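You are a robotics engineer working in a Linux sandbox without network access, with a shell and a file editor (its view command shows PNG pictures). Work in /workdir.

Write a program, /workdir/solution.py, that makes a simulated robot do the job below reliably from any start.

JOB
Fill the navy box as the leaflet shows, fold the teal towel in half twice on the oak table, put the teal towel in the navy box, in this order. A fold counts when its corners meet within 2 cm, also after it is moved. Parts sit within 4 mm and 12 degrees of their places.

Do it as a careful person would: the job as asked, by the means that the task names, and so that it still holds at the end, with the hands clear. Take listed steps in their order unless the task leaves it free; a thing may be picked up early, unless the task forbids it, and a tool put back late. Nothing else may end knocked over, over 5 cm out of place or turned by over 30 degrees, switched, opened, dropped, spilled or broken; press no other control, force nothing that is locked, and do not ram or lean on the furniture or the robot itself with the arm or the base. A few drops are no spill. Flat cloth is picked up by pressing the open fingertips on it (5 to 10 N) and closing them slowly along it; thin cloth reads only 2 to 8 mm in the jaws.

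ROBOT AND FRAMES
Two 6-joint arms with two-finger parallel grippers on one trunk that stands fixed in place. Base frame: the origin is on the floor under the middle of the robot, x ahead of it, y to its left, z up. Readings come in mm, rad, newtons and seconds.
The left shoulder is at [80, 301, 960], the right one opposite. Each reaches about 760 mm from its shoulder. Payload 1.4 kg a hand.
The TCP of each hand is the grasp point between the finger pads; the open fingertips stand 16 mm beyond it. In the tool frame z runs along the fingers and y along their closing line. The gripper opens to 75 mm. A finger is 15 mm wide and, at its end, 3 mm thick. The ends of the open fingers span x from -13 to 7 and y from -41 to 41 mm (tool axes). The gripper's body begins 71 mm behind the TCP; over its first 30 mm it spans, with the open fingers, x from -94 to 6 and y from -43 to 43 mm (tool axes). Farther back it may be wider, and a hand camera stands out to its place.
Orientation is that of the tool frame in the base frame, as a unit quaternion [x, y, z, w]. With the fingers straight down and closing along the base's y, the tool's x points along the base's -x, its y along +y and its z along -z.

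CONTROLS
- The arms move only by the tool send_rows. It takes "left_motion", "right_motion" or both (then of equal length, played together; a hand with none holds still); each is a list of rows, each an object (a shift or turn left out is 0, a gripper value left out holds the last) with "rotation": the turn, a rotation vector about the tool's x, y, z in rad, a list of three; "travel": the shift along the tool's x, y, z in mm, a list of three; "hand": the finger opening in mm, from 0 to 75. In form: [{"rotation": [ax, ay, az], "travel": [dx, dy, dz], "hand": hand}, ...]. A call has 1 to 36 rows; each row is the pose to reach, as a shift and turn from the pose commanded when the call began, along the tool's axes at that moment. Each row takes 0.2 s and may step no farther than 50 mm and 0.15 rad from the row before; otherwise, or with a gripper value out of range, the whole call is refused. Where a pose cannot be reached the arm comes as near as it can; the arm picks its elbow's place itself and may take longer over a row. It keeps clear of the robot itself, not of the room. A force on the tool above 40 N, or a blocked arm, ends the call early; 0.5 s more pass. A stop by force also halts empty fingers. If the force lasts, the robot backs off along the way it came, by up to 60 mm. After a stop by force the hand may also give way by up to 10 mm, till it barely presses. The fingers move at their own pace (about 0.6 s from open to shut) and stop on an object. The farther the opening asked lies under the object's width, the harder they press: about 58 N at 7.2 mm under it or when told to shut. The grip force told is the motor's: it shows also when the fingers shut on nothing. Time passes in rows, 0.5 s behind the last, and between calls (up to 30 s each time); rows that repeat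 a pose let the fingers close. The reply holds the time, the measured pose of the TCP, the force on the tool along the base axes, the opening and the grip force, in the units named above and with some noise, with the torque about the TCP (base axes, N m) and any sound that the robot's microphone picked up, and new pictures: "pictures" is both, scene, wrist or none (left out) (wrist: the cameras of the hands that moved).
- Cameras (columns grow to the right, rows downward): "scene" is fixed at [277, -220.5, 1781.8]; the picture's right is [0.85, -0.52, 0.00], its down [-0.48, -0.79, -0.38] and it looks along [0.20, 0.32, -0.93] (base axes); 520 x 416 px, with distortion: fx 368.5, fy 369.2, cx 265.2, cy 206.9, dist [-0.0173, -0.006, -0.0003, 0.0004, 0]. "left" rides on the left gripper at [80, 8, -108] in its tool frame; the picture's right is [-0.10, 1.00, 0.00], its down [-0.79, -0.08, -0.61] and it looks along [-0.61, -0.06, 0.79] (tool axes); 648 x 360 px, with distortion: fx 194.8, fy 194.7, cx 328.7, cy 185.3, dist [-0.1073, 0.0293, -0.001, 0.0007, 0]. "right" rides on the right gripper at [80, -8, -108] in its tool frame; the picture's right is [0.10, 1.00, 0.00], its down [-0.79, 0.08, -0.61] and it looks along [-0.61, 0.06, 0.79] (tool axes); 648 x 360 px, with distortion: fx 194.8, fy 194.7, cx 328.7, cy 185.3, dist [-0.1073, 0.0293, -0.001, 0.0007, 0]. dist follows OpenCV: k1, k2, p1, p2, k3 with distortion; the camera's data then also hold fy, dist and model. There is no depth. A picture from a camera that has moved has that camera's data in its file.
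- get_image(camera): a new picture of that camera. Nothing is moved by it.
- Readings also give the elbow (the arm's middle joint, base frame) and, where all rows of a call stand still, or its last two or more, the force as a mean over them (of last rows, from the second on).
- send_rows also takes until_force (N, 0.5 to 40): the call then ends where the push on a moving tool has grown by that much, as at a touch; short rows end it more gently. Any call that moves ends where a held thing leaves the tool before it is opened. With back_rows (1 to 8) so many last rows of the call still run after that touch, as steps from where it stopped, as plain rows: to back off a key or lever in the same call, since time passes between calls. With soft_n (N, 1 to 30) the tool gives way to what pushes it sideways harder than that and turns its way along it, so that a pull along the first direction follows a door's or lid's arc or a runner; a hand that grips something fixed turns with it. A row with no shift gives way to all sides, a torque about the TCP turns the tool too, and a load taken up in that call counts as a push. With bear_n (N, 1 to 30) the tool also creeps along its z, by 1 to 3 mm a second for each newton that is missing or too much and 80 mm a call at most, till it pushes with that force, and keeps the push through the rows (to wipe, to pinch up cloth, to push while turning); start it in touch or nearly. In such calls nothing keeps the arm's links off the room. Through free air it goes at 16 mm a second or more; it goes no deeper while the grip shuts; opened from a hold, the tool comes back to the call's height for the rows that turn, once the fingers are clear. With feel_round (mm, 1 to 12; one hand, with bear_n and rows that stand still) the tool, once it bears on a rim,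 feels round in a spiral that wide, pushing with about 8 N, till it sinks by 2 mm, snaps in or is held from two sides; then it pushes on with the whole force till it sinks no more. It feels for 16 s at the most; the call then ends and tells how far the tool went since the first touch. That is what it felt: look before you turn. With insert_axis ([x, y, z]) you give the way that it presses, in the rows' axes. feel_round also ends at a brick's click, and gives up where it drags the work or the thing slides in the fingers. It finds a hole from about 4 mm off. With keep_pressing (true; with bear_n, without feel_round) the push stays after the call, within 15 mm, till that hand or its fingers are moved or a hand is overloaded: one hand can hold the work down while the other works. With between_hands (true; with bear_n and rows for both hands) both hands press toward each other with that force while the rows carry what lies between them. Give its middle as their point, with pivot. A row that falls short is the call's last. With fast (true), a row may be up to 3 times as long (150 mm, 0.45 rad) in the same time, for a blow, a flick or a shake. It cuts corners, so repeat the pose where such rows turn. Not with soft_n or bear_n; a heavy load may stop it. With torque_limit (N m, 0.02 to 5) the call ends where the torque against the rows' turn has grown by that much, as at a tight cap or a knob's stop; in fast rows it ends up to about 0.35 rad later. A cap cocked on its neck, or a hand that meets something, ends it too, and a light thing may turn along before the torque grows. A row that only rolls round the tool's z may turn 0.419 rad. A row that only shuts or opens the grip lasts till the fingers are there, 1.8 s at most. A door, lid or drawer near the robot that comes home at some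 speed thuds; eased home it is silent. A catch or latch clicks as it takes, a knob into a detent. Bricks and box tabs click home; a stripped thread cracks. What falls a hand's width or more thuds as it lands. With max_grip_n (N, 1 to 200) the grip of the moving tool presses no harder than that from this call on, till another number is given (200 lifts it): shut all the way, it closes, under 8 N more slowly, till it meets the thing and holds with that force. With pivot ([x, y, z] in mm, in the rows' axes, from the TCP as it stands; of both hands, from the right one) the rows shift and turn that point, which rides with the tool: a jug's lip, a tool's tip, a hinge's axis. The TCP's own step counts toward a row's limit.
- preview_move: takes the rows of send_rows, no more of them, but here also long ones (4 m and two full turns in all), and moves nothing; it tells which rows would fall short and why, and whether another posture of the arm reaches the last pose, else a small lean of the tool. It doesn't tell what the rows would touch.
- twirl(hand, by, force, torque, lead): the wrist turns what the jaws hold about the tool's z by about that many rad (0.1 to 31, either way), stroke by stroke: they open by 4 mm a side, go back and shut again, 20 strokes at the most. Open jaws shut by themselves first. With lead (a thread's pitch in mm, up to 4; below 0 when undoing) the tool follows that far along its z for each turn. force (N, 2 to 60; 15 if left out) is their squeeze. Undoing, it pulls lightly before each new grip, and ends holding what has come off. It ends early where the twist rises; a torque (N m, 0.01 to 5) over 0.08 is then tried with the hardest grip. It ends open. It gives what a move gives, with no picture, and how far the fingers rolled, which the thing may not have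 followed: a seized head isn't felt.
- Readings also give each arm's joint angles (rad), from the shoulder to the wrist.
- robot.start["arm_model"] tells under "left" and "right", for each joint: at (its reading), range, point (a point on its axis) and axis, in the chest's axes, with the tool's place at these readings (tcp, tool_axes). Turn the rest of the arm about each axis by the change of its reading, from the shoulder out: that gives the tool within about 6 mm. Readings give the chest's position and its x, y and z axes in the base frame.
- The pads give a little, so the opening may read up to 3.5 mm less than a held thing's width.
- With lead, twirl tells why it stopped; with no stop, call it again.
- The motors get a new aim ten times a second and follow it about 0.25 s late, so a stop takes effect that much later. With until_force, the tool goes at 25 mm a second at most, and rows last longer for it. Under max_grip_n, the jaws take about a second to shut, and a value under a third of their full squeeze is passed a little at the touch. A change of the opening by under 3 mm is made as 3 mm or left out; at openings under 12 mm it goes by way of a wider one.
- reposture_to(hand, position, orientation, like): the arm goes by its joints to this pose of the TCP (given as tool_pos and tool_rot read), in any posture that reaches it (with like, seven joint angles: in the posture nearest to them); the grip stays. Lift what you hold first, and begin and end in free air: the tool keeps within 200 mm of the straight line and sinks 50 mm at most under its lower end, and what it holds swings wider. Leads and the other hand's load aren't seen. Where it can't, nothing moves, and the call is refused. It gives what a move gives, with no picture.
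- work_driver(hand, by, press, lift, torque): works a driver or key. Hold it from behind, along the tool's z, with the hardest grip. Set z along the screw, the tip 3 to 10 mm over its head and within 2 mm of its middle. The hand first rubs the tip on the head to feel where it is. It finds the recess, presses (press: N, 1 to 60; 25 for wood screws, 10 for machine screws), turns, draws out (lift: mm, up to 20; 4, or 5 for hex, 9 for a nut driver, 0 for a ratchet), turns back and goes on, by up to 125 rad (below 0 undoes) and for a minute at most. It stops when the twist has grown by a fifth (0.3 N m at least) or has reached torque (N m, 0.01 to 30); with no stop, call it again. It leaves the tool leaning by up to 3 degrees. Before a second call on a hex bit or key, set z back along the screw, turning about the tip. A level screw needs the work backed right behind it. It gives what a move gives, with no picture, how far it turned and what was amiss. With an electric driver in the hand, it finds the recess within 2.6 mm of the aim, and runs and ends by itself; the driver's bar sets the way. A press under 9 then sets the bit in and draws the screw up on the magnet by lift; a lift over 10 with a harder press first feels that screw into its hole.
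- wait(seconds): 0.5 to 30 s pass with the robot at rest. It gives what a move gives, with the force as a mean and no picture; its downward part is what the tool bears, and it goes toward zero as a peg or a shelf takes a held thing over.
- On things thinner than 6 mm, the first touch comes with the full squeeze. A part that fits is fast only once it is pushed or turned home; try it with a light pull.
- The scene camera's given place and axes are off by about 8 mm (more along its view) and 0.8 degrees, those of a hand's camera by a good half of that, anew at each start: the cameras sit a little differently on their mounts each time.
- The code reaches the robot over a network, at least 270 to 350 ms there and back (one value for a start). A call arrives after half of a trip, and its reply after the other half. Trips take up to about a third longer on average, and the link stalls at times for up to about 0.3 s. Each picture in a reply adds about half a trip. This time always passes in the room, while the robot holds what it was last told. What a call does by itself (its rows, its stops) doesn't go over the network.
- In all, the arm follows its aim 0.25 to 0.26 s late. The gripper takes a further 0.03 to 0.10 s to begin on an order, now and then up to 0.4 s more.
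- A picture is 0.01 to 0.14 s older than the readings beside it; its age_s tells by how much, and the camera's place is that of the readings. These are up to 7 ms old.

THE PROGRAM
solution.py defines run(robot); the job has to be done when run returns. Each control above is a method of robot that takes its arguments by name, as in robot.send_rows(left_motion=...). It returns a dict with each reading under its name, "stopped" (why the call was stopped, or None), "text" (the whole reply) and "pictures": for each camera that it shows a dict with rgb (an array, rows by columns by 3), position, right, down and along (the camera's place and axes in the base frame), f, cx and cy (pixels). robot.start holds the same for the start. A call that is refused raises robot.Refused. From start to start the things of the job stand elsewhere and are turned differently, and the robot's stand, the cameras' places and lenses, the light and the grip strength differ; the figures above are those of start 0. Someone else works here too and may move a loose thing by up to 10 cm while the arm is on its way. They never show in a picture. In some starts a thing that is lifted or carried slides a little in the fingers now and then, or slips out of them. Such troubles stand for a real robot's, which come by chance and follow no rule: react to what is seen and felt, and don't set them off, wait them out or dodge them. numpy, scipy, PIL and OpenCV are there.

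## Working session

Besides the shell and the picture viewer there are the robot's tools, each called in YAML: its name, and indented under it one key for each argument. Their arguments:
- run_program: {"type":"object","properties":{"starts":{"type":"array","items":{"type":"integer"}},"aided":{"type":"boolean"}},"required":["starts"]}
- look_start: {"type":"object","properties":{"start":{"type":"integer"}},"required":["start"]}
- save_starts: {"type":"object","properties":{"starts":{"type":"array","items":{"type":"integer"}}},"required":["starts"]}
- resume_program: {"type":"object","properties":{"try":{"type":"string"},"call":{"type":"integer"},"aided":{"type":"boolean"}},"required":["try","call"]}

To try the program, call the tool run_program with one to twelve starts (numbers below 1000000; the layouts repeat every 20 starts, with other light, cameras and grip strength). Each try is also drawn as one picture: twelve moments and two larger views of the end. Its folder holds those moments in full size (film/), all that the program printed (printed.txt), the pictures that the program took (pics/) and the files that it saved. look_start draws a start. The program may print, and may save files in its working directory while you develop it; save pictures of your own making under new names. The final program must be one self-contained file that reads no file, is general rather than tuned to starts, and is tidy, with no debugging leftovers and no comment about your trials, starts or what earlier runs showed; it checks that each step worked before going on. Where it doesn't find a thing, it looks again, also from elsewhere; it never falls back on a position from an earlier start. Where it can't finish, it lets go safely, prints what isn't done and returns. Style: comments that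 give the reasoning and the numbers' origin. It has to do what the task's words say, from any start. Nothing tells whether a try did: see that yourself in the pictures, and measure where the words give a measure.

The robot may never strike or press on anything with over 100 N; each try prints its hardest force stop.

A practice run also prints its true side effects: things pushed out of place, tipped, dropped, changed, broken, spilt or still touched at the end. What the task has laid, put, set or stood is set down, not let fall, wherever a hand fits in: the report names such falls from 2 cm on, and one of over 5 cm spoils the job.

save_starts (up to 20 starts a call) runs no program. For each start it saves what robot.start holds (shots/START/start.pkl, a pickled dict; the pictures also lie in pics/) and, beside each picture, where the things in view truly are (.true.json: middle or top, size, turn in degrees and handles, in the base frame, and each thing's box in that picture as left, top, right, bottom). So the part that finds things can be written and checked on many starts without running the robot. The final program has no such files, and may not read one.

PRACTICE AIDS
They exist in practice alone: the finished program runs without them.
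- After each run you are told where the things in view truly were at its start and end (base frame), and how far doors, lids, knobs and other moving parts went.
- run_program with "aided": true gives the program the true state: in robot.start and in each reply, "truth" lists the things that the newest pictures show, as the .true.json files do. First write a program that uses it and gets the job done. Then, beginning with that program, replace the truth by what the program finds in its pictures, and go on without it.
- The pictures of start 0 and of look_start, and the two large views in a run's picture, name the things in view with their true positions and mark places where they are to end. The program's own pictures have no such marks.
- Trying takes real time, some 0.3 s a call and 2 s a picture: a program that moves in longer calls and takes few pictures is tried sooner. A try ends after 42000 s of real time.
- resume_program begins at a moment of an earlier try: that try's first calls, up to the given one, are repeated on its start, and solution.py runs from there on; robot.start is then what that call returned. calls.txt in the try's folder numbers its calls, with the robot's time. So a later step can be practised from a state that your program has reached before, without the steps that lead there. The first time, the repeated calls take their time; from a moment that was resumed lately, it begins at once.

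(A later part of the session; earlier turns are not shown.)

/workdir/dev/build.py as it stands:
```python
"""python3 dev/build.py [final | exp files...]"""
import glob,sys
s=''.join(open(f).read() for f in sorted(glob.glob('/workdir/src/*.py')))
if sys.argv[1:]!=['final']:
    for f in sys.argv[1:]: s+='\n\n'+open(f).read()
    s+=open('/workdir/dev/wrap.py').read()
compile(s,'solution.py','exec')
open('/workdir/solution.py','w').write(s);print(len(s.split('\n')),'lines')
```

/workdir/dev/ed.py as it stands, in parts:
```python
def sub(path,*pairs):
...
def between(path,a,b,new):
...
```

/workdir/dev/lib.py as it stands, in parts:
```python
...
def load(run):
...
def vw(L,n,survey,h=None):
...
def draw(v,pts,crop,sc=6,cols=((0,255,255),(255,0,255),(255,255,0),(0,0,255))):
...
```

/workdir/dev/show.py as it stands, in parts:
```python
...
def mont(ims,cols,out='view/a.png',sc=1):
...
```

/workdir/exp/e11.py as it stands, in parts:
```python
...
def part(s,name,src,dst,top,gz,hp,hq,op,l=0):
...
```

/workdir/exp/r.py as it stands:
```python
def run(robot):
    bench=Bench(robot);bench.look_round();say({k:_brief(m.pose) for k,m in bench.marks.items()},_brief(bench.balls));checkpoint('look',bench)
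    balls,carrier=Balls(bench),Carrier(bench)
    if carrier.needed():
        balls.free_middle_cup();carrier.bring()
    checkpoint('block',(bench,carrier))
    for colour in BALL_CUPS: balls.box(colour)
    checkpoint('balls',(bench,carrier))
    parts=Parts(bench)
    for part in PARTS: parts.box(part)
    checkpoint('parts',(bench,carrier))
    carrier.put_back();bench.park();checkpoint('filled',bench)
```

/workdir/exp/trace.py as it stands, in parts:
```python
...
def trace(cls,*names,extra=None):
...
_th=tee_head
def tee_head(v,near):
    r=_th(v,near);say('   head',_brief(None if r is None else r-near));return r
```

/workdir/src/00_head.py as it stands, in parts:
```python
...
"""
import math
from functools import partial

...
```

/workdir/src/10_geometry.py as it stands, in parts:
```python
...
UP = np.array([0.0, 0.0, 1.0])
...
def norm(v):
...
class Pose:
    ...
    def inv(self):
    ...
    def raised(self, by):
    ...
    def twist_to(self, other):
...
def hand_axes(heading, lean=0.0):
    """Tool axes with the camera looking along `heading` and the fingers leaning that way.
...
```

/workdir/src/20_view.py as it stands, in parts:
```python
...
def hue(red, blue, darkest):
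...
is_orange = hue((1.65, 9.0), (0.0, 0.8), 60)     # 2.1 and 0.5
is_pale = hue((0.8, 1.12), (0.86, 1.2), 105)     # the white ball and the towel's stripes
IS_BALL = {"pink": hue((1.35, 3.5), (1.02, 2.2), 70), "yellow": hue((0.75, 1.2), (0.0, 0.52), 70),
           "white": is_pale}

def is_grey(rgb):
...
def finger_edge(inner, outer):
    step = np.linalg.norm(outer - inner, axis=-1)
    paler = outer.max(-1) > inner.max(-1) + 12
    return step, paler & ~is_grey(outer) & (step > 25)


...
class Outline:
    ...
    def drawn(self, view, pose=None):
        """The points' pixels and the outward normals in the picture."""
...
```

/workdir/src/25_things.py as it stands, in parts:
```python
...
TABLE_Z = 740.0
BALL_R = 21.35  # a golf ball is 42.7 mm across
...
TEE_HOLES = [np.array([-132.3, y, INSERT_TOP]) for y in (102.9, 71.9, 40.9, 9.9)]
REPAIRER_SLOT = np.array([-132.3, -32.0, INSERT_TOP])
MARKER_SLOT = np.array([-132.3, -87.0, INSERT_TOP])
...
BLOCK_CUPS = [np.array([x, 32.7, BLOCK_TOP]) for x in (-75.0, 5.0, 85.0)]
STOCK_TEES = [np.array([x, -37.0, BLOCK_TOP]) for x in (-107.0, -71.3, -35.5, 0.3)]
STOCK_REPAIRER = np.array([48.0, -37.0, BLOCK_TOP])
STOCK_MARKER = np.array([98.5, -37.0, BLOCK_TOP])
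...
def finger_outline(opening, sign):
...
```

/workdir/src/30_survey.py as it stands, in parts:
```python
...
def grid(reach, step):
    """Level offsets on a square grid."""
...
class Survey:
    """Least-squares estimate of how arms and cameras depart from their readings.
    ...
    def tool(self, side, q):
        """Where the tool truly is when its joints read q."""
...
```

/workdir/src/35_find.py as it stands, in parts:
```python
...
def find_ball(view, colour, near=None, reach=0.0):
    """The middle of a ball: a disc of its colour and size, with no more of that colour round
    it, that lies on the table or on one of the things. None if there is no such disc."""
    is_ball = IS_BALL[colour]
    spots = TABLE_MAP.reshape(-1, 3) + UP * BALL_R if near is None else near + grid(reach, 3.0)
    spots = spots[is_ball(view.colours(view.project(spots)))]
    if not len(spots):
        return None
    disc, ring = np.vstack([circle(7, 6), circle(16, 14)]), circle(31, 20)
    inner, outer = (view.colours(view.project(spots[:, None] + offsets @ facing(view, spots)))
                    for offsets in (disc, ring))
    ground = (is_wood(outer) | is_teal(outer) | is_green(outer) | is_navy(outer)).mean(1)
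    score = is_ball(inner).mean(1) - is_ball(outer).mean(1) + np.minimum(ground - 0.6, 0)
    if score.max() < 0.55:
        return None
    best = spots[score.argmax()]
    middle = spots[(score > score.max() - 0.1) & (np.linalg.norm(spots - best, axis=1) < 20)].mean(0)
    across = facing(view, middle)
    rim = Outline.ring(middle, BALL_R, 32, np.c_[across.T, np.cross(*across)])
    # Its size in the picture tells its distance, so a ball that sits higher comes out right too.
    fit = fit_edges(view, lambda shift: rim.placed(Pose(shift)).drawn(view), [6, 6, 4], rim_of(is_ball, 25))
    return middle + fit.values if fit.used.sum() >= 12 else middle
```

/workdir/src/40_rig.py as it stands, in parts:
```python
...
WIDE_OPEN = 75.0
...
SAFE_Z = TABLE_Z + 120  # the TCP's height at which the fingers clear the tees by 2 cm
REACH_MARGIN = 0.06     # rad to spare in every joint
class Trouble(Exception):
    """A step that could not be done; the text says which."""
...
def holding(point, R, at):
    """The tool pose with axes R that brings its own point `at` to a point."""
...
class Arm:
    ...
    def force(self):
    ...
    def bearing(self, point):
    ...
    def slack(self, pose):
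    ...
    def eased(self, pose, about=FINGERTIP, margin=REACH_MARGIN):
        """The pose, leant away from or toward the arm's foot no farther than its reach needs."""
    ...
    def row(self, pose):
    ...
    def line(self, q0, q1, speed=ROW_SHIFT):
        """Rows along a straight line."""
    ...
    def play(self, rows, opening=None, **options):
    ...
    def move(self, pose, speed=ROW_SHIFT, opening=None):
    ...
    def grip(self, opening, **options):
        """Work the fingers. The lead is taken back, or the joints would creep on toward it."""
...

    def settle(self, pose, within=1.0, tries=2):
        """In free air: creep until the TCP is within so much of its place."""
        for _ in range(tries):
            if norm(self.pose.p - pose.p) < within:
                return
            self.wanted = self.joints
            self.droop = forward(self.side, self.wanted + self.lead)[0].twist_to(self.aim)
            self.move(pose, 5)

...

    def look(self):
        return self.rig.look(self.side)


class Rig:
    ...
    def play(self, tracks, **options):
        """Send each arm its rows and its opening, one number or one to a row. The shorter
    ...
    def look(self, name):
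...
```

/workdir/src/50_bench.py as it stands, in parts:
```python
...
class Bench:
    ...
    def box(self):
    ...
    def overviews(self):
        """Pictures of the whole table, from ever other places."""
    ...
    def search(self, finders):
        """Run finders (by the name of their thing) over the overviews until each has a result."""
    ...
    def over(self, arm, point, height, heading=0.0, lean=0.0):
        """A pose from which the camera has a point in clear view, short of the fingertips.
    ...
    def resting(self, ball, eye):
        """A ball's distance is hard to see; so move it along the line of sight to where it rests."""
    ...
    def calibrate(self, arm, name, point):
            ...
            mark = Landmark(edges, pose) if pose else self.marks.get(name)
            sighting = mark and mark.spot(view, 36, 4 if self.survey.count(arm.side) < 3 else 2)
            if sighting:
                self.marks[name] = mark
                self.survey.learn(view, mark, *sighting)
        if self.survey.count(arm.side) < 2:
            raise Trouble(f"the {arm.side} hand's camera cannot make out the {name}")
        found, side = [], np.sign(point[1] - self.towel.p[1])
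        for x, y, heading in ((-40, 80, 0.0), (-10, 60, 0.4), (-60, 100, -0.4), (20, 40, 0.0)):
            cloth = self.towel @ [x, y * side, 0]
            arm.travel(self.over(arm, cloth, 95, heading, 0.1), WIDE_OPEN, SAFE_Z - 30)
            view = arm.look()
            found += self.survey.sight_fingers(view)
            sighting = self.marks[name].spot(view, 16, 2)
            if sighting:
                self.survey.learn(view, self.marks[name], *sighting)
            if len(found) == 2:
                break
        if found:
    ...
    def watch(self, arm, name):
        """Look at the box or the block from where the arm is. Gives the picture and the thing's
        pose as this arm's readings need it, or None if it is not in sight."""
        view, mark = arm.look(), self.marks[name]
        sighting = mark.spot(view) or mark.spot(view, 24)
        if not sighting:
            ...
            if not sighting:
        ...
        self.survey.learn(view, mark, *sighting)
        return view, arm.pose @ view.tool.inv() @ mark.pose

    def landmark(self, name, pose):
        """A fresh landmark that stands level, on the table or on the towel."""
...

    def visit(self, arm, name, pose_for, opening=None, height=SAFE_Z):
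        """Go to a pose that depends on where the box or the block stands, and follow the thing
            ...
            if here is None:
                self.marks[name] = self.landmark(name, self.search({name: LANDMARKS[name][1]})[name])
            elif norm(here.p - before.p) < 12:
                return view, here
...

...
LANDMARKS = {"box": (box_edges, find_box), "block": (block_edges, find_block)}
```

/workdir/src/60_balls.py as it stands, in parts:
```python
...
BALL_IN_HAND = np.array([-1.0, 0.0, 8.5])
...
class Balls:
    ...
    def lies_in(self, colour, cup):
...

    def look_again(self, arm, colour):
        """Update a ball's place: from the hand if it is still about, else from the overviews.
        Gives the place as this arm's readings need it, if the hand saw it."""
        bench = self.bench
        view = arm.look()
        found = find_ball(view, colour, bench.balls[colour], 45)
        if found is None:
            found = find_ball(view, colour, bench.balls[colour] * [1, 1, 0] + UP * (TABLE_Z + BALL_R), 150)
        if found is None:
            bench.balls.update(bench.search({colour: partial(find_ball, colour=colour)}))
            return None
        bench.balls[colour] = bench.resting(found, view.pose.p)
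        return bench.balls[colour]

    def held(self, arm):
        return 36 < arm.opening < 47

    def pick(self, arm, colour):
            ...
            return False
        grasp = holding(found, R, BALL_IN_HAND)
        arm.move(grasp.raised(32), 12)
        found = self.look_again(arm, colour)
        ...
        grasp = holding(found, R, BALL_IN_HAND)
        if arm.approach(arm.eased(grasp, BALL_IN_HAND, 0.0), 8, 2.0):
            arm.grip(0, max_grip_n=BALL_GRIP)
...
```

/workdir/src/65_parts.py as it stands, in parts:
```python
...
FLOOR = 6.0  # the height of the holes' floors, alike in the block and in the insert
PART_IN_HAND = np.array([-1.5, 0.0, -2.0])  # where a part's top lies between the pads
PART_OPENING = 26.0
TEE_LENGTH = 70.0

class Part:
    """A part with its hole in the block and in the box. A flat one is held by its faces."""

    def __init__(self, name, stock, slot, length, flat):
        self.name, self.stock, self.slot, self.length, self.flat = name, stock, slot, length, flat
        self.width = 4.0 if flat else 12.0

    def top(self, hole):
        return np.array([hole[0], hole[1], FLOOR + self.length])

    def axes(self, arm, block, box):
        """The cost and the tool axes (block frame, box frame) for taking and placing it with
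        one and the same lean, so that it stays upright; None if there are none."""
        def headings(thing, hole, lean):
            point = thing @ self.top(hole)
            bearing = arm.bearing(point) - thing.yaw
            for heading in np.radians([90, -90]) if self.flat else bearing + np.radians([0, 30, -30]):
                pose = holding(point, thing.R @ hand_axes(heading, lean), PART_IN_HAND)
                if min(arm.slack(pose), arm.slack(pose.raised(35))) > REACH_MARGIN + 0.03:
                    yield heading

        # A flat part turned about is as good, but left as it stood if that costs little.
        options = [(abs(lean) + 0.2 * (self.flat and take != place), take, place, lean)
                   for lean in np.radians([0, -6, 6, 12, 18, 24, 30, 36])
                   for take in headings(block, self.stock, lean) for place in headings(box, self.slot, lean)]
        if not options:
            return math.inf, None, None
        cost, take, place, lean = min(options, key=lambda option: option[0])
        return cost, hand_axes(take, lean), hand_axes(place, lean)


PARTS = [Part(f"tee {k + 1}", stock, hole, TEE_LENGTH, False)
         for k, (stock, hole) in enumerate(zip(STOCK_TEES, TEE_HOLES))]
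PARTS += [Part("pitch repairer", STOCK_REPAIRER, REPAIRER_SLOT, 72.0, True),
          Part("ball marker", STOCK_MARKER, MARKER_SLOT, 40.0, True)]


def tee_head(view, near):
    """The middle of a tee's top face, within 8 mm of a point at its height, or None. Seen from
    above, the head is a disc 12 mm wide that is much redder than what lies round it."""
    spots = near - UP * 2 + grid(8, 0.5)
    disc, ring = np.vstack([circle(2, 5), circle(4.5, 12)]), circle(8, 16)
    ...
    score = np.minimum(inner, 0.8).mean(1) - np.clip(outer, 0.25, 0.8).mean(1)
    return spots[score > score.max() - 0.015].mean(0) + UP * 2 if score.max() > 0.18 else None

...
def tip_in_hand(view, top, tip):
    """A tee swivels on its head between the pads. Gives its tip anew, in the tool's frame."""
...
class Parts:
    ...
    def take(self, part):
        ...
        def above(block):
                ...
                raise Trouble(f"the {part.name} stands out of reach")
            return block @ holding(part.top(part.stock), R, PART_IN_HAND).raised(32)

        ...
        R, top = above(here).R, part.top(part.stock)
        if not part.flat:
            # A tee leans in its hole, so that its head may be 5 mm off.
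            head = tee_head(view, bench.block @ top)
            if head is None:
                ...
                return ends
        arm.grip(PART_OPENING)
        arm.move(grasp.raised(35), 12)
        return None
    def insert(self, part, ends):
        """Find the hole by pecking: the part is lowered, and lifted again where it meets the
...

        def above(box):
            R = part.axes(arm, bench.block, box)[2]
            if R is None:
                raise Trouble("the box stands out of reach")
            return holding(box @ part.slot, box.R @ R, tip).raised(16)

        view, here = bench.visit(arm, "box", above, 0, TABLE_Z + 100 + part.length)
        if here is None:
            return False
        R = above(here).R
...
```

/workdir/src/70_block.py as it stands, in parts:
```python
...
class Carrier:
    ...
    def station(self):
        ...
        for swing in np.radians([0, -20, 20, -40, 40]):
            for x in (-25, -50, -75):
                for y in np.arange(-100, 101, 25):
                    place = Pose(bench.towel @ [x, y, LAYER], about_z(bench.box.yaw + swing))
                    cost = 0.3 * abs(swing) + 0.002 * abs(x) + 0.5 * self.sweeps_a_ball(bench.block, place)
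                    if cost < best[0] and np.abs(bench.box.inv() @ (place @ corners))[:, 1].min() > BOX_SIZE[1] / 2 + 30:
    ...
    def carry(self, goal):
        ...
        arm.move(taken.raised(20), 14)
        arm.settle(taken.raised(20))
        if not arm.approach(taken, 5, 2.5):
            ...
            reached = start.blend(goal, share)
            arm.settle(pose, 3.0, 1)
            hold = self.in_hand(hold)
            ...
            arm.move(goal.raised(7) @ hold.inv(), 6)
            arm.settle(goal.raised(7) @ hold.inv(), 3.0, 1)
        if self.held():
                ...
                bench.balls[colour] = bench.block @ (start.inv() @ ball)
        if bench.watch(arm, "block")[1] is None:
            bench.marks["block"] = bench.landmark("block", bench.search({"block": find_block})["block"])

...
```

```bash
cd /workdir && cat > dev/x.py <<'E'
from lib import *
ims=[]
for run,ns in(('028_start5',(25,27,29,31)),('028_start17',(25,27,29,31))):
  L=load(run);S=Survey()
  for n in ns:
    v=vw(L,n,S);told=S.mount[v.name]
    pts=np.vstack([finger_outline(v.opening,s).drawn(v,told)[0] for s in(1,-1)])
    ims.append(draw(v,[pts],np.array([250,140,410,220]),2))
L=load('028_start1')
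for n in (147,191,200):
    v=vw(L,n,S);ims.append(draw(v,[],np.array([250,110,410,190]),2))
mont(ims,4)
for n,name,kw,r in L:
    if 190<=n<=200: print(n,name[:4],len(kw.get('right_motion',[])),r['right_tool_pos'],r['right_ft_force'],r['right_gripper_width'],[(t['centre'],t['tilt']) for t in r.get('truth',[]) if 'tee' in t['name'] and t['centre'][1]>-50 and name=='get_image'])
E
python3 dev/x.py; grep -n "^\[19[0-9]\|^\[14[6-9]" runs/028_start1/out.txt | cut -c1-150
```

```text
60:[147 280]    head [-2.3, 4.0, -0.0]
61:[148 283] Arm.approach (P[331.7  48.  820.9]y-128.5,8) -> False [1.3, -5.2, 13.3] [1.1 0.4 8.5] droop[0.0, 0.0, 0.0]
79:[193 362]    head [-5.3, -3.6, 0.0]
80:[194 364] Arm.approach (P[430.4   6.8 820.8]y-140.5,8) -> True [-0.7, -0.4, -0.7] [ 1.1 -0.3 -0.6] droop[0.0, 0.0, 0.0]
81:[196 368]   ! stopped in row 5 (right hand): the held thing left the tool; the commanded pose is now the measured one []
82:[198 371] Parts.take (tee 4) -> None w26.1Traceback (most recent call last):
  File "/workdir/dev/x.py", line 11, in <module>
    v=vw(L,n,S);ims.append(draw(v,[],np.array([250,110,410,190]),2))
  File "/workdir/dev/lib.py", line 35, in vw
    r=[x for x in L if x[0]==n][0][3];h=h or list(r['pictures'])[0]
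                                             ~~~~~~~~~~~~~~~~~~~^^^
IndexError: list index out of range
```

View /workdir/view/a.png

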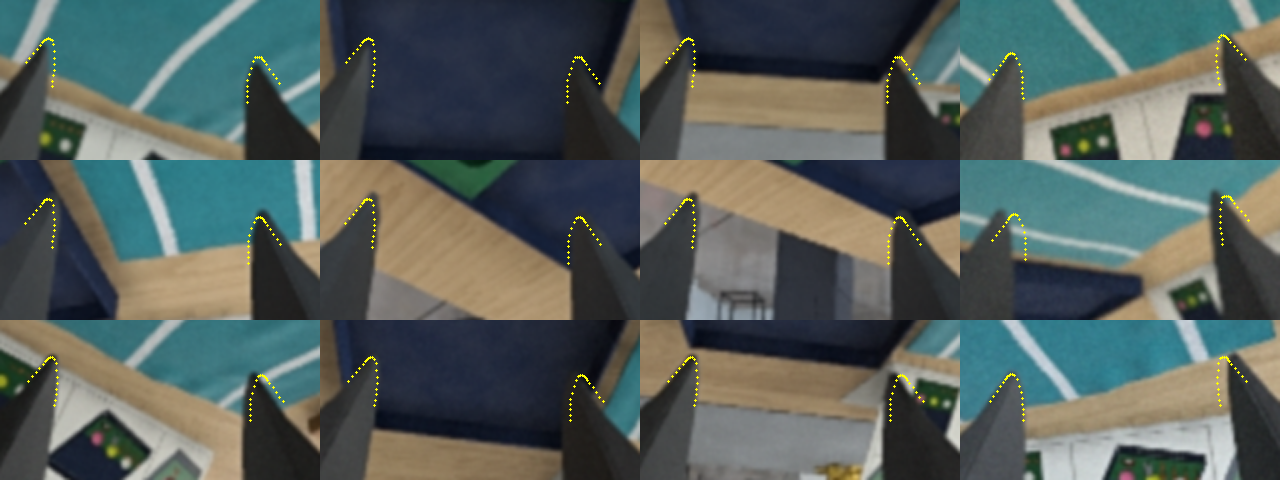

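```bash
cd /workdir && sed -i 's/(147,191,200)/(147,193,200)/' dev/x.py && python3 dev/x.py
```

```text
Traceback (most recent call last):
  File "/workdir/dev/x.py", line 11, in <module>
    v=vw(L,n,S);ims.append(draw(v,[],np.array([250,110,410,190]),2))
  File "/workdir/dev/lib.py", line 35, in vw
    r=[x for x in L if x[0]==n][0][3];h=h or list(r['pictures'])[0]
                                             ~~~~~~~~~~~~~~~~~~~^^^
IndexError: list index out of range
```

View /workdir/view/a.png

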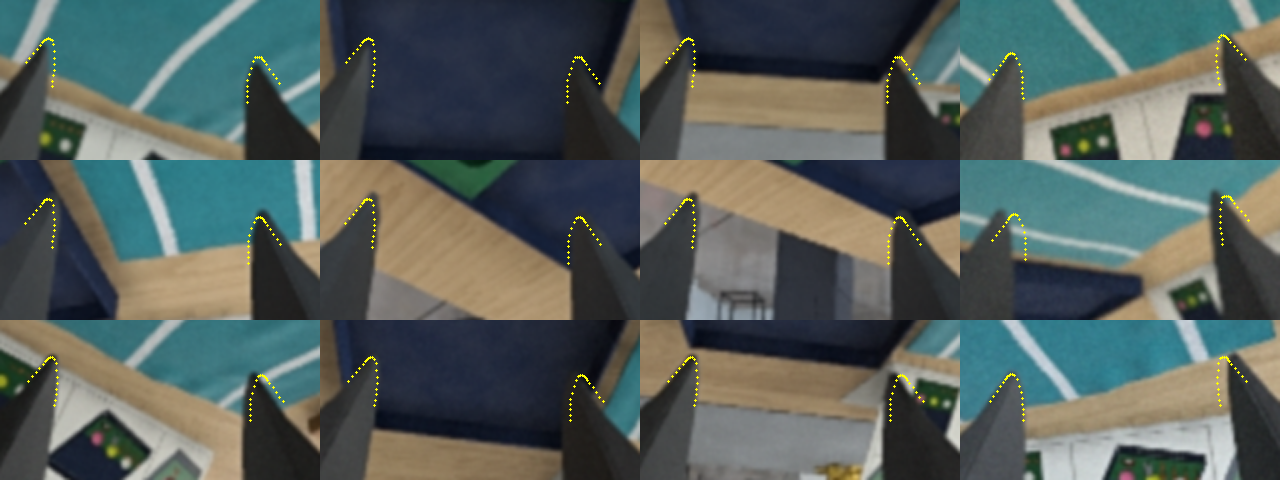

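```bash
cd /workdir && sed -i "s/r=\[x for x in L if x\[0\]==n\]\[0\]\[3\]/r=[x for x in L if x[0]>=n and x[1]=='get_image'][0][3]/" dev/lib.py && sed -i 's/(147,193,200)/(147,193,199)/' dev/x.py && python3 dev/x.py
```

```text
190 send 1 [366.2, -191.9, 812.4] [0.0, 0.0, 0.4] 25.8 []
191 send 4 [367.0, -190.8, 848.1] [-0.9, 0.0, -0.1] 25.8 []
192 send 9 [432.1, 12.2, 852.0] [2.3, 0.5, 0.4] 25.8 []
193 get_ 0 [432.1, 12.2, 852.0] [2.3, 0.5, 0.4] 25.8 [([434.0, 5.0, 786.0], 6)]
194 send 6 [426.7, 9.0, 819.7] [1.1, -0.3, -0.6] 25.8 []
195 send 1 [426.9, 8.0, 819.6] [-0.7, -1.4, -0.1] 10.7 []
196 send 5 [428.4, 8.9, 838.3] [0.7, -0.3, -0.6] 0.0 []
197 send 1 [428.5, 8.5, 838.0] [0.4, -0.5, -0.3] 26.1 []
198 send 3 [427.8, 9.6, 854.2] [-0.5, -1.6, -1.4] 26.1 []
199 send 3 [432.3, 11.2, 852.8] [-3.1, -1.2, 0.8] 26.1 []
200 repo 0 [431.9, 11.3, 853.2] [-2.1, -1.4, -0.5] 26.1 []
```

View /workdir/view/a.png

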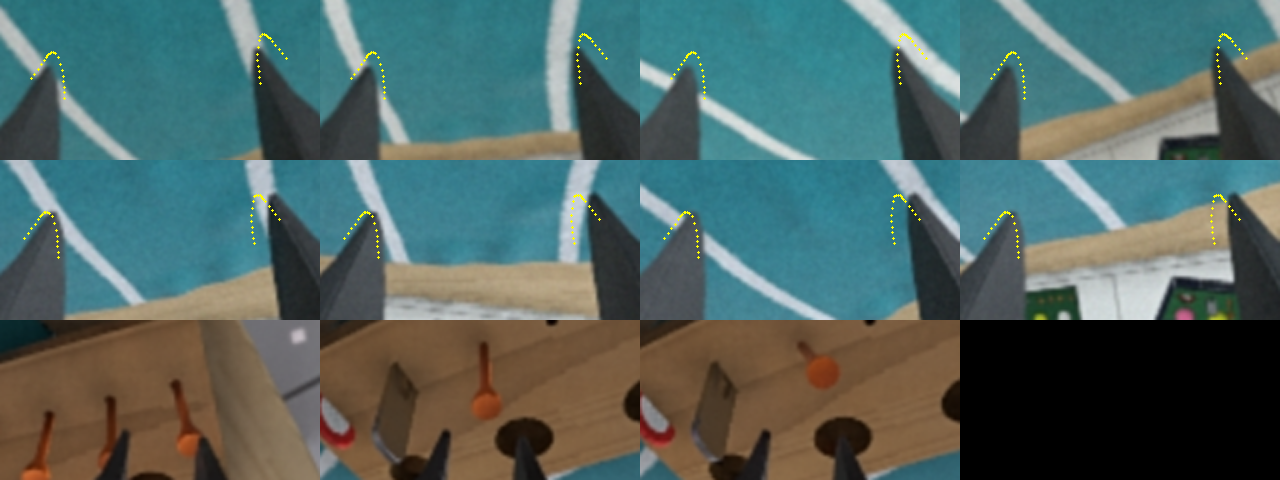

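```bash
cd /workdir && grep  "^\[1[01][0-9] \|^\[15[0-9] \|^\[16[0-9] \|^\[26" runs/028_start17/out.txt | grep -v "Balls.pick\|Balls.put" | cut -c1-140; python3 dev/pics.py 028_start17 3 0.6 lr 110 155 158 263-265
```

```text
[105 200] Balls.look_again (left,yellow) -> [468.7, 93.7, 779.7] T[464.0, 97.0, 777.0]t28z[745.0, 810.0]
[108 211] Balls.look_again (right,yellow) -> [475.3, 106.9, 779.7] T[464.0, 97.0, 777.0]t28z[745.0, 810.0]
[110 213] Balls.look_again (right,yellow) -> [472.4, 106.5, 779.7] T[464.0, 97.0, 777.0]t28z[745.0, 810.0]
[111 216] Arm.approach (P[468.9 103.1 786.7]y-136.1,8,2.00) -> False [0.9, 1.9, 5.0] [0.9 0.8 5.1] droop[0.0, 0.0, 0.0]
[114 219] Balls.look_again (right,yellow) -> [476.1, 109.7, 779.7] T[464.0, 97.0, 778.0]t28z[745.0, 810.0]
[116 221] Balls.look_again (right,yellow) -> [474.3, 106.7, 779.7] T[464.0, 97.0, 778.0]t28z[745.0, 810.0]
[119 226] Arm.approach (P[470.9 103.2 786.7]y-135.4,8,2.00) -> False [1.5, 1.3, 4.2] [-2.5 -2.   4.2] droop[-0.3, -1.9, -9.4]
[151 278] Balls.look_again (left,white) -> [466.2, 91.4, 779.7] T[463.0, 97.0, 777.0]t1z[756.0, 799.0]
[154 288] Balls.look_again (right,white) -> [473.0, 105.2, 779.7] T[463.0, 97.0, 777.0]t1z[756.0, 799.0]
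[156 290] Balls.look_again (right,white) -> [493.1, 148.2, 767.4] T[463.0, 97.0, 777.0]t1z[756.0, 799.0]
[159 301] Balls.look_again (left,white) -> [467.2, 102.3, 779.7] T[463.0, 97.0, 777.0]t1z[756.0, 799.0]
[162 312] Balls.look_again (right,white) -> [493.4, 134.0, 767.4] T[463.0, 97.0, 777.0]t1z[756.0, 799.0]
[165 322] Balls.look_again (left,white) -> [466.6, 92.0, 779.7] T[463.0, 97.0, 777.0]t1z[756.0, 799.0]
[168 333] Balls.look_again (right,white) -> [474.1, 103.4, 779.7] T[463.0, 97.0, 777.0]t1z[756.0, 799.0]
[260 500] Arm.approach (P[560.1 -69.1 789.7]y-129.3,8) -> True [0.1, -0.1, -0.4] [-0.5 -1.   0.1] droop[-0.1, 0.9, 1.4]
[263 504] Parts.take (ball marker) -> [[-1.7, 0.0, -2.3], [18.2, 0.0, 32.3]] w2.5
[267 516] Bench.search ({box:f}) -> {box:P[ 560. -290.  740.]y0.0} 
```

```bash
cd /workdir && python3 dev/pics.py 028_start17 2 0.8 lr 110 156 265 && echo ok
```

```text
ok
```

View /workdir/view/a.png

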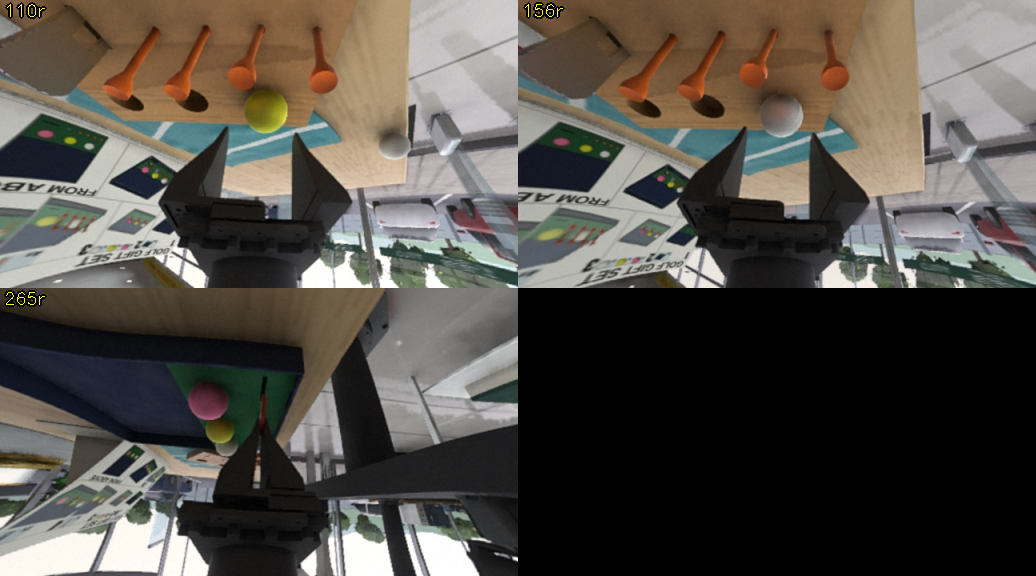

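```bash
cd /workdir
cat > dev/x.py <<'E'
from ed import *
between('src/40_rig.py','    def settle(self','    def look(self)','''    def settle(self, pose, within, back=0.0):
        """In free air: if the TCP has missed its place, aim off by as much. Friction holds a
        joint that is to turn back, so for fine work the hand comes down again from `back`."""
        miss = self.pose.twist_to(pose)
        if norm(miss[3:]) > within:
            self.droop = self.droop + miss
            high, low = self.row(self.eased(pose.raised(back), margin=0.0)), self.wanted
            self.play([high, high] + self.line(high, low, 5))

    def approach(self, pose, speed, within=2.0):
        """Lower the open fingers round a thing. Tells whether they got there freely: closing on
        something that they stand on would wedge them with great force."""
        if not self.move(pose, speed) or self.force[2] > 4 and self.pose.p[2] > pose.p[2] + 3:
            return False
        if norm(self.pose.p - pose.p) < 9:
            self.settle(pose, within, 9)
        return norm(self.pose.p - pose.p) < 4.5

    def needs(self, view, seen):
        """A point or pose in a picture just taken, as this arm's readings need it."""
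        return self.pose @ view.tool.inv() @ seen

''')
sub('src/20_view.py','''    paler = outer.max(-1) > inner.max(-1) + 12
    return step, paler & ~is_grey(outer) & (step > 25)''','''    paler = outer.max(-1) > inner.max(-1) + 12
    return step, paler & (~is_grey(outer) | is_pale(outer)) & (step > 25)''',
'''           "white": is_pale}''','''           "white": hue((0.8, 1.33), (0.87, 1.25), 80)}  # it mirrors what stands near''',
'# the white ball and the towel\'s stripes','# the towel\'s stripes')
sub('src/35_find.py','''    return middle + fit.values if fit.used.sum() >= 12 else middle''','''    if fit.used.sum() >= 13:
        return middle + fit.values
    return middle if view.name == "scene" else None''')
sub('src/50_bench.py','self.over(arm, cloth, 95, heading, 0.1), WIDE_OPEN, SAFE_Z - 30)','self.over(arm, cloth, 75, heading, 0.0), WIDE_OPEN, TABLE_Z + 75)',
'((-40, 80, 0.0), (-10, 60, 0.4), (-60, 100, -0.4), (20, 40, 0.0))','((-60, 60, 0.0), (-50, 20, 0.3), (-80, 40, -0.3), (-30, 0, 0.0))',
'arm.pose @ view.tool.inv() @ mark.pose','arm.needs(view, mark.pose)',
'''                self.marks[name] = self.landmark(name, self.search({name: LANDMARKS[name][1]})[name])
''','''                self.find_again(name)
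''','''    def landmark(self, name, pose):''','''    def find_again(self, name):
        """Seek the box or the block in the overviews. They are good to a centimetre, so what
        was known before holds if they agree with it."""
        pose = self.search({name: LANDMARKS[name][1]})[name]
        if norm((pose.p - self.marks[name].pose.p)[:2]) > 20:
            self.marks[name] = self.landmark(name, pose)

    def landmark(self, name, pose):''')
between('src/60_balls.py','    def look_again(','    def held(','''    def look_again(self, arm, colour):
        """Update a ball's place: from the hand if it is still about, else from the overviews.
        Gives the place as this arm's readings need it, if the hand saw it."""
        bench, ball = self.bench, self.bench.balls[colour]
        in_block = any(self.lies_in(colour, bench.block @ cup) for cup in BLOCK_CUPS)
        view, block = bench.watch(arm, "block") if in_block else (arm.look(), None)
        found = find_ball(view, colour, ball, 45)
        if found is None:
            found = find_ball(view, colour, np.r_[ball[:2], TABLE_Z + BALL_R], 150)
        if found is None:
            bench.balls.update(bench.search({colour: partial(find_ball, colour=colour)}))
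            return None
        bench.balls[colour] = bench.resting(found, view.pose.p)
        # Without a landmark, the arm's own height is less sure than the ball's distance.
        return arm.needs(view, found if block is None else bench.balls[colour])

''')
sub('src/60_balls.py','0.0), 8, 2.0)','0.0), 8, 3.0)',
'''        grasp = holding(found, R, BALL_IN_HAND)
        if arm.approach''','''        # A leaning finger reaches lower with its front corner, so it stays that much higher.
        grasp = holding(found, R, BALL_IN_HAND).raised(5 * norm(R[:2, 2]))
        if arm.approach''')
sub('src/70_block.py','arm.settle(taken.raised(20))','arm.settle(taken.raised(20), 1.5, 9)','arm.settle(pose, 3.0, 1)','arm.settle(pose, 3.0)','@ hold.inv(), 3.0, 1)','@ hold.inv(), 3.0)',
'''        if bench.watch(arm, "block")[1] is None:
            bench.marks["block"] = bench.landmark("block", bench.search({"block": find_block})["block"])''','''        if bench.watch(arm, "block")[1] is None:
            bench.find_again("block")''','for x in (-25, -50, -75):','for x in (-25, -50, -75, -95):','0.002 * abs(x)','0.003 * abs(x)')
between('src/65_parts.py','class Part:','def tee_head','''class Part:
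    """A part with its hole in the block and in the box. A flat one is held by its faces.
    Its key point is its top; that of the marker, a disc, is its middle."""

    def __init__(self, name, stock, slot, length, flat, disc=False):
        self.name, self.stock, self.slot, self.length, self.flat, self.disc = name, stock, slot, length, flat, disc
        self.width = 4.0 if flat else 12.0
        # The pads take the upper 17 mm of a part; that leaves them 5 mm over the insert.
        self.in_hand = np.array([-1.5, 0.0, 21.0 if disc else -1.0])

    def key(self, hole):
        return np.array([hole[0], hole[1], FLOOR + (self.length / 2 if self.disc else self.length)])

    def axes(self, arm, block, box):
        """The cost and the tool axes (block frame, box frame) for taking and placing it; None
        if there are none. To stay upright, all but the disc need one and the same lean."""
        def ways(thing, hole):
            point = thing @ self.key(hole)
            headings = np.radians([90, -90]) if self.flat else arm.bearing(point) - thing.yaw + np.radians([0, 30, -30])
            for lean in np.radians([0, -6, 6, 12, 18, 24, 30, 36]):
                for heading in headings:
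                    pose = holding(point, thing.R @ hand_axes(heading, lean), self.in_hand)
                    if min(arm.slack(pose), arm.slack(pose.raised(35))) > REACH_MARGIN:
                        yield heading, lean

        # A flat part turned about is as good, but left as it stood if that costs little.
        options = [((abs(take[1]) + abs(place[1])) / 2 + 0.2 * (self.flat and take[0] != place[0]), take, place)
                   for take, place in itertools.product(ways(block, self.stock), ways(box, self.slot))
                   if self.disc or take[1] == place[1]]
        if not options:
            return math.inf, None, None
        cost, take, place = min(options, key=lambda option: option[0])
        return cost, hand_axes(*take), hand_axes(*place)


PARTS = [Part(f"tee {k + 1}", stock, hole, TEE_LENGTH, False)
         for k, (stock, hole) in enumerate(zip(STOCK_TEES, TEE_HOLES))]
PARTS += [Part("pitch repairer", STOCK_REPAIRER, REPAIRER_SLOT, 72.0, True),
          Part("ball marker", STOCK_MARKER, MARKER_SLOT, 40.0, True, disc=True)]


''')
sub('src/00_head.py','import math\n','import itertools\nimport math\n')
sub('src/65_parts.py','PART_IN_HAND = np.array([-1.5, 0.0, -2.0])  # where a part\'s top lies between the pads\n','',
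'def tee_head(view, near):','def tee_head(view, near, reach):','within 8 mm of a point at its height','within reach of a point at its height','grid(8, 0.5)','grid(reach, 0.5)',
'''    return spots[score > score.max() - 0.015].mean(0) + UP * 2 if score.max() > 0.18 else None''','''    best = (score > score.max() - 0.015) & (np.linalg.norm(spots - spots[score.argmax()], axis=1) < 5)
    return spots[best].mean(0) + UP * 2 if score.max() > 0.18 else None''')
between('src/65_parts.py','            return block @ holding(part.top','        arm.grip(PART_OPENING)\n        arm.move(grasp.raised(35), 12)','''            return block @ holding(part.key(part.stock), R, part.in_hand).raised(32)

        view, here = bench.visit(arm, "block", above, PART_OPENING, SAFE_Z + 10)
        if here is None:
            return None
        R, key = above(here).R, part.key(part.stock)
        # A tee leans in its hole, so that its head may be 5 mm off, or far more after a slip.
        # It is sighted until it shows midway between the fingers, which then hide none of it.
        for _ in range(0 if part.flat else 3):
            head = tee_head(view, bench.block @ key, 8)
            head = tee_head(view, bench.block @ key, 22) if head is None else head
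            if head is None:
                return None
            key = bench.block.inv() @ head
            if abs((view.tool.inv() @ head)[1]) < 4:
                break
            arm.move(holding(here @ key, R, part.in_hand).raised(32), 8)
            view, seen = bench.watch(arm, "block")
            here = seen or here
        grasp = holding(here @ key, R, part.in_hand)
        if arm.approach(grasp, 8):
            ends = arm.pose.inv() @ (here @ [key, [part.stock[0], part.stock[1], FLOOR]])
            ends[:, 1] = 0  # the pads bring it into their middle plane
            arm.grip(0, max_grip_n=200)
            if (self.held(part) and arm.move(grasp.raised(18), 5) and arm.move(grasp.raised(35), 12)
                    and self.held(part)):
                return ends
''')
sub('src/65_parts.py','''        def above(box):
            R = part.axes(arm, bench.block, box)[2]
            if R is None:
                raise Trouble("the box stands out of reach")
            return holding(box @ part.slot, box.R @ R, tip).raised(16)
''','''        def above(box):
            R = part.axes(arm, bench.block, box)[2]
            if R is None:
                raise Trouble("the box stands out of reach")
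            return holding(box @ part.slot, box.R @ R, lowest(R)).raised(16)

        def lowest(R):
            return top - R.T @ UP * part.length / 2 if part.disc else tip
''','''        if not part.flat:
            tip = tip_in_hand(view, top, tip)
''','''        tip = lowest(R) if part.flat else tip_in_hand(view, top, tip)
''')
sub('exp/trace.py','def tee_head(v,near):\n    r=_th(v,near)','def tee_head(v,near,reach):\n    r=_th(v,near,reach)')
E
python3 dev/x.py && cat dev/t_plan.py | tail -8 && cat exp/e7.py exp/e9.py exp/e10.py && grep -n "def fpose" -A12 exp/*.py | head -30
```

```text
    B.towel=Pose([*m[:2],740],about_z(math.atan2(-d[0],d[1])));B.marks={'box':Landmark(box_edges,P(T['navy box'])),'block':Landmark(block_edges,P(T['wooden stock block']))}
    B.balls={c:np.array(T[c+' gift ball']['centre']) for c in BALL_CUPS};B.filler,B.fetcher=B.rig.right,B.rig.left
    c=Carrier(B);t0=time.time();need=c.needed();S=B.block
    if need:
        try: S=c.station()
        except Trouble as e: print(s,e);continue
    t=time.time()-t0;sw=c.sweeps_a_ball(B.block,S);g=c.grasp(B.block,S)[0];B.marks['block']=Landmark(block_edges,S)
    print(s,need,(B.towel.inv()@S.p)[:2].round(),round(math.degrees(S.yaw)),'sweep',sw,'g',round(g,1),[round(p.axes(B.filler,S,B.box)[0],1) for p in PARTS],[round(Balls(B).axes(B.fetcher,k,B.balls[k])[0],1) for k in BALL_CUPS],[round(Balls(B).axes(B.filler,k,B.box@BALL_CUPS[k]+UP*11.5)[0],1) for k in BALL_CUPS],f'{t:.1f}s')
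def fold1(s,op=40,bite=36,xin=12,l=15,ymid=None,xn=None,zrel=9,stretch=4):
    rig=s.rig;R=rig.right;L=rig.left;sg={L:1,R:-1}
    L.swing(HP([300,350,900],0));rig.look('scene');C=ordered();tc()
    ex=unit((C['far','left']-C['near','left'])*[1,1,0]);ey=np.cross(UP,ex);h=math.degrees(math.atan2(ex[1],ex[0]))
    I={a:(C['near',a.side]+ex*xin-ey*sg[a]*bite)*[1,1,0]+[0,0,744] for a in(L,R)}
    for a in(L,R): say(pinch3(a,I[a],h,l,-sg[a],op,7,1,4))
    m0=(I[L]+I[R])/2;half=norm(I[L]-I[R])/2+stretch-2
    m1=np.array([xn or m0[0],ymid or m0[1],744]);
    def f(a):
        def g(x,z,u):
            u=u/200;hh=h*(1-u);E=about_z(math.radians(hh))
            return fpose(m0+(m1-m0)*u+E@[x,sg[a]*half,z],hh,l+max(0,z-150)*.1,0,-sg[a],4)
        return g
    rig.play({a:(poly(a,[(0,0,0),(0,30,0),(40,120,0),(90,200,0),(70,262,0),(20,285,100),(-20,285,200)],f(a),28),0) for a in(L,R)});tc();st(L);st(R)
    rig.play({a:(poly(a,[(-20,285,200),(-20,262,200),(10,242,200),(55,205,200),(125,140,200),(140,125,200),(120,115,200),(80,90,200)],f(a),14),0) for a in(L,R)});L.look();R.look();tc()
    C=corners();low=C[C[:,2]<760];B={a:low[np.argmax(low[:,1]*sg[a])] for a in(L,R)}
    ey=unit((B[L]-B[R])*[1,1,0]);ex=np.cross(ey,UP);h2=math.degrees(math.atan2(ex[1],ex[0]));mb=(B[L]+B[R])/2*[1,1,0]+[0,0,744]
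    def f2(a):
        def g(u,z):
            u=u/70
            return fpose((m1+[80,sg[a]*half,0])*(1-u)+u*(mb+ex*(xin+4)+ey*sg[a]*half)+UP*z,h2*u,l,0,-sg[a],4)
        return g
    rig.play({a:(poly(a,[(0,90),(50,50),(70,zrel+6),(70,zrel)],f2(a),8),0) for a in(L,R)});L.look();R.look();tc();st(L);st(R)
    rig.play({a:([a.aim.shifted(ey*sg[a]*w/2) for w in (10,20,30,40)],[13,23,33,43]) for a in(L,R)});tc()
    rig.play({a:(a.line_to(a.pose.shifted([0,0,80]),15),None) for a in(L,R)});L.look();R.look()
    R.swing(HP([330,-330,900],0,0));rig.look('scene');tc('up')
    checkpoint('f1',s)
def fold2c(s,xin=60,op=44,bite=34,force=9,d=6,tmax=22,l=12,over=0,tend=12,pics=True):
    rig=s.rig;R=rig.right;L=rig.left
    R.swing(HP([300,-250,850],50,35));rig.look('scene');tc()
    el,er=ends();ey=unit((el.mean(0)-er.mean(0))*[1,1,0]);ex=np.cross(ey,UP);h=math.degrees(math.atan2(ex[1],ex[0]))
    c=el[np.argmin(el[:,1])];W=(c-er.mean(0))@ey;cl=(c+ex*xin)*[1,1,0]+[0,0,741+d];say('W',W)
    I=cl-ey*bite
    say(pinch3(L,I,h,l,-1,op,force,d,tmax));L.look()
    f=lambda u,z,t:fpose(cl-ey*u+UP*z,h,l+u/W*6,math.radians(t),-1,4)
    def go(pts,sp):
        L.play(poly(L,pts,f,sp),0);L.look();rig.look('scene');tc(pts[-1]);st(L)
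    r=W/2-bite
    arc=lambda a,k=1:(W/2-r*math.cos(math.radians(a))*k,r*math.sin(math.radians(a))*k*.9)
    go([(bite,0,22),(bite+4,25,22),(*arc(30),18),(*arc(55),14)],14)
    go([(*arc(55),14),(*arc(75),12),(*arc(95),12),(*arc(115),12)],14)
    go([(*arc(115),12),(*arc(135),12),(*arc(155),12),(W-bite+over,30,tend)],12)
    checkpoint('f2held',s)
    go([(W-bite+over,30,tend),(W-bite+over,16,tend)],6)
    L.play([L.aim.shifted(-ey*w/2) for w in(12,24,36)],[14,26,38]);L.look();tc('open')
    L.move(L.pose.shifted(-ey*25+UP*8),speed=6);L.look();tc('wipe')
    L.move(L.pose.raised(70),speed=15);L.look()
    L.swing(HP([300,200,900],0));rig.look('scene');tc()
    checkpoint('f2',s)
def carry(s,xin=60,op=52,bite=42,force=10,d=12,tmax=30,l=22):
    rig=s.rig;R=rig.right;L=rig.left
    R.swing(HP([330,-130,860],0,10));R.look();tc()
    C=corners();h=-3;ex=about_z(math.radians(h))[:,0];ey=np.cross(UP,ex)
    c=np.array([C[:,0].mean(),C[:,1].min(),741+d])+ex*xin
    I=c+ey*bite
    say(pinch3(R,I,h,l,1,op,force,d,tmax));R.look();tc()
    bay=s.box.pose@BAY_MIDDLE;E=bay+[-70+xin,-95+bite,8]
    f=lambda x,y,z,hh,ll,t:fpose(np.array([x,y,z]),hh,ll,math.radians(t),1,8)
    def go(pts,sp):
        R.play(poly(R,pts,f,sp),0);R.look();rig.look('scene');tc(np.round(pts[-1]));st(R)
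    P=[(*I,h,l,tmax),(*(I+[0,3,30]),h,l,25),(*(I+[0,30,110]),h,l,15),(*(I+[20,50,200]),0,l+3,10)]
    go(P[:3],14);go(P[2:],16)
    checkpoint('hang',s)
    Q=[P[-1],(E[0],I[1]+20,I[2]+200,0,l+8,10),(E[0],bay[1]+95,I[2]+200,0,l+8,10),(E[0],bay[1]+85,E[2]+150,0,l+6,10),(E[0],bay[1]+40,E[2]+115,0,l+3,12),(E[0],E[1]+25,E[2]+55,0,l,15),(E[0],E[1],E[2]+22,0,l,15)]
    go(Q[:3],20);go(Q[2:5],12);go(Q[4:],10)
    R.play([R.aim.shifted(-ey*w/2) for w in(12,24,32)],[20,32,40]);R.look();tc('open')
    R.move(R.pose.raised(80),speed=15);R.look();tc('up')
    R.swing(HP([300,-400,900],0));rig.look('scene');tc()
exp/common.py:72:def fpose(I,h,l,t,side,w):
exp/common.py-73-    """pose with the finger at tool y=side*w/2 on point I; other finger lower by tilt t"""
exp/common.py-74-    R=about_z(math.radians(h))@about_x(side*t)@about_y(-math.radians(l))@FINGERS_DOWN
exp/common.py-75-    return Pose(I-R@[6 if l>2 else 0,side*w/2,16],R)
exp/common.py-76-def pinch3(a,I,h,l,side,op,force,d,tmax,step=4):
exp/common.py-77-    tl=lambda w:math.asin(min(d/max(w,1),math.sin(math.radians(tmax))))
exp/common.py-78-    P=fpose(I,h,l,tl(op),side,op)
exp/common.py-79-    a.swing(P.raised(70),op);a.move(P.raised(42));a.settle(P.raised(42),1.5,1);a.move(P.raised(-3),speed=10)
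exp/common.py-80-    for k in range(2):
exp/common.py-81-        f=a.force[2]
exp/common.py-82-        if f>force-1.2: break
exp/common.py-83-        a.play([a.aim.raised(-(force-f)/.7)])
exp/common.py-84-    f0=a.force[2];Q=a.pose;zi=(Q@[6,side*op/2,16])[2];zo=(Q@[6,-side*op/2,16])[2];stops=0
```

```bash
cd /workdir && sed -n 84,120p exp/common.py; python3 dev/build.py exp/trace.py exp/r.py; ls runs/019* runs/020* | head -30
```

```text
    f0=a.force[2];Q=a.pose;zi=(Q@[6,side*op/2,16])[2];zo=(Q@[6,-side*op/2,16])[2];stops=0
    dz=a.aim.p[2]-a._reading_at(P).p[2]
    for k in range(3):
        w=a.opening;ws=list(np.arange(w-step,3,-step))+[0,0]
        rows=[];wl=[];last=a.aim
        for x in ws:
            q=a._reading_at(fpose(I,h,l,tl(max(x,6)),side,max(x,6)).raised(dz));n=math.ceil(norm(last.twist_to(q)[:3])/.12+1e-6)
            rows+=[last.blend(q,(j+1)/n) for j in range(n)];wl+=[x]*n;last=q
        if a.play(rows,wl): break
        stops+=1
    return f'F {f0:.1f} zi {zi:.1f} zo {zo:.1f} stops {stops} w {a.opening} F {a.force[2]:.1f}'
def ends():
    C=corners();o=np.argsort(-C[:,1]);return C[o[:2]],C[o[2:]]
1872 lines
runs/019_start3:
calls.txt
ck_f2.pkl
ck_f2held.pkl
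film
film.png
log.pkl
out.txt
pics
printed.txt
solution.py

runs/020_start3:
calls.txt
ck_f2.pkl
ck_hang.pkl
film
film.png
log.pkl
out.txt
pics
printed.txt
solution.py
```

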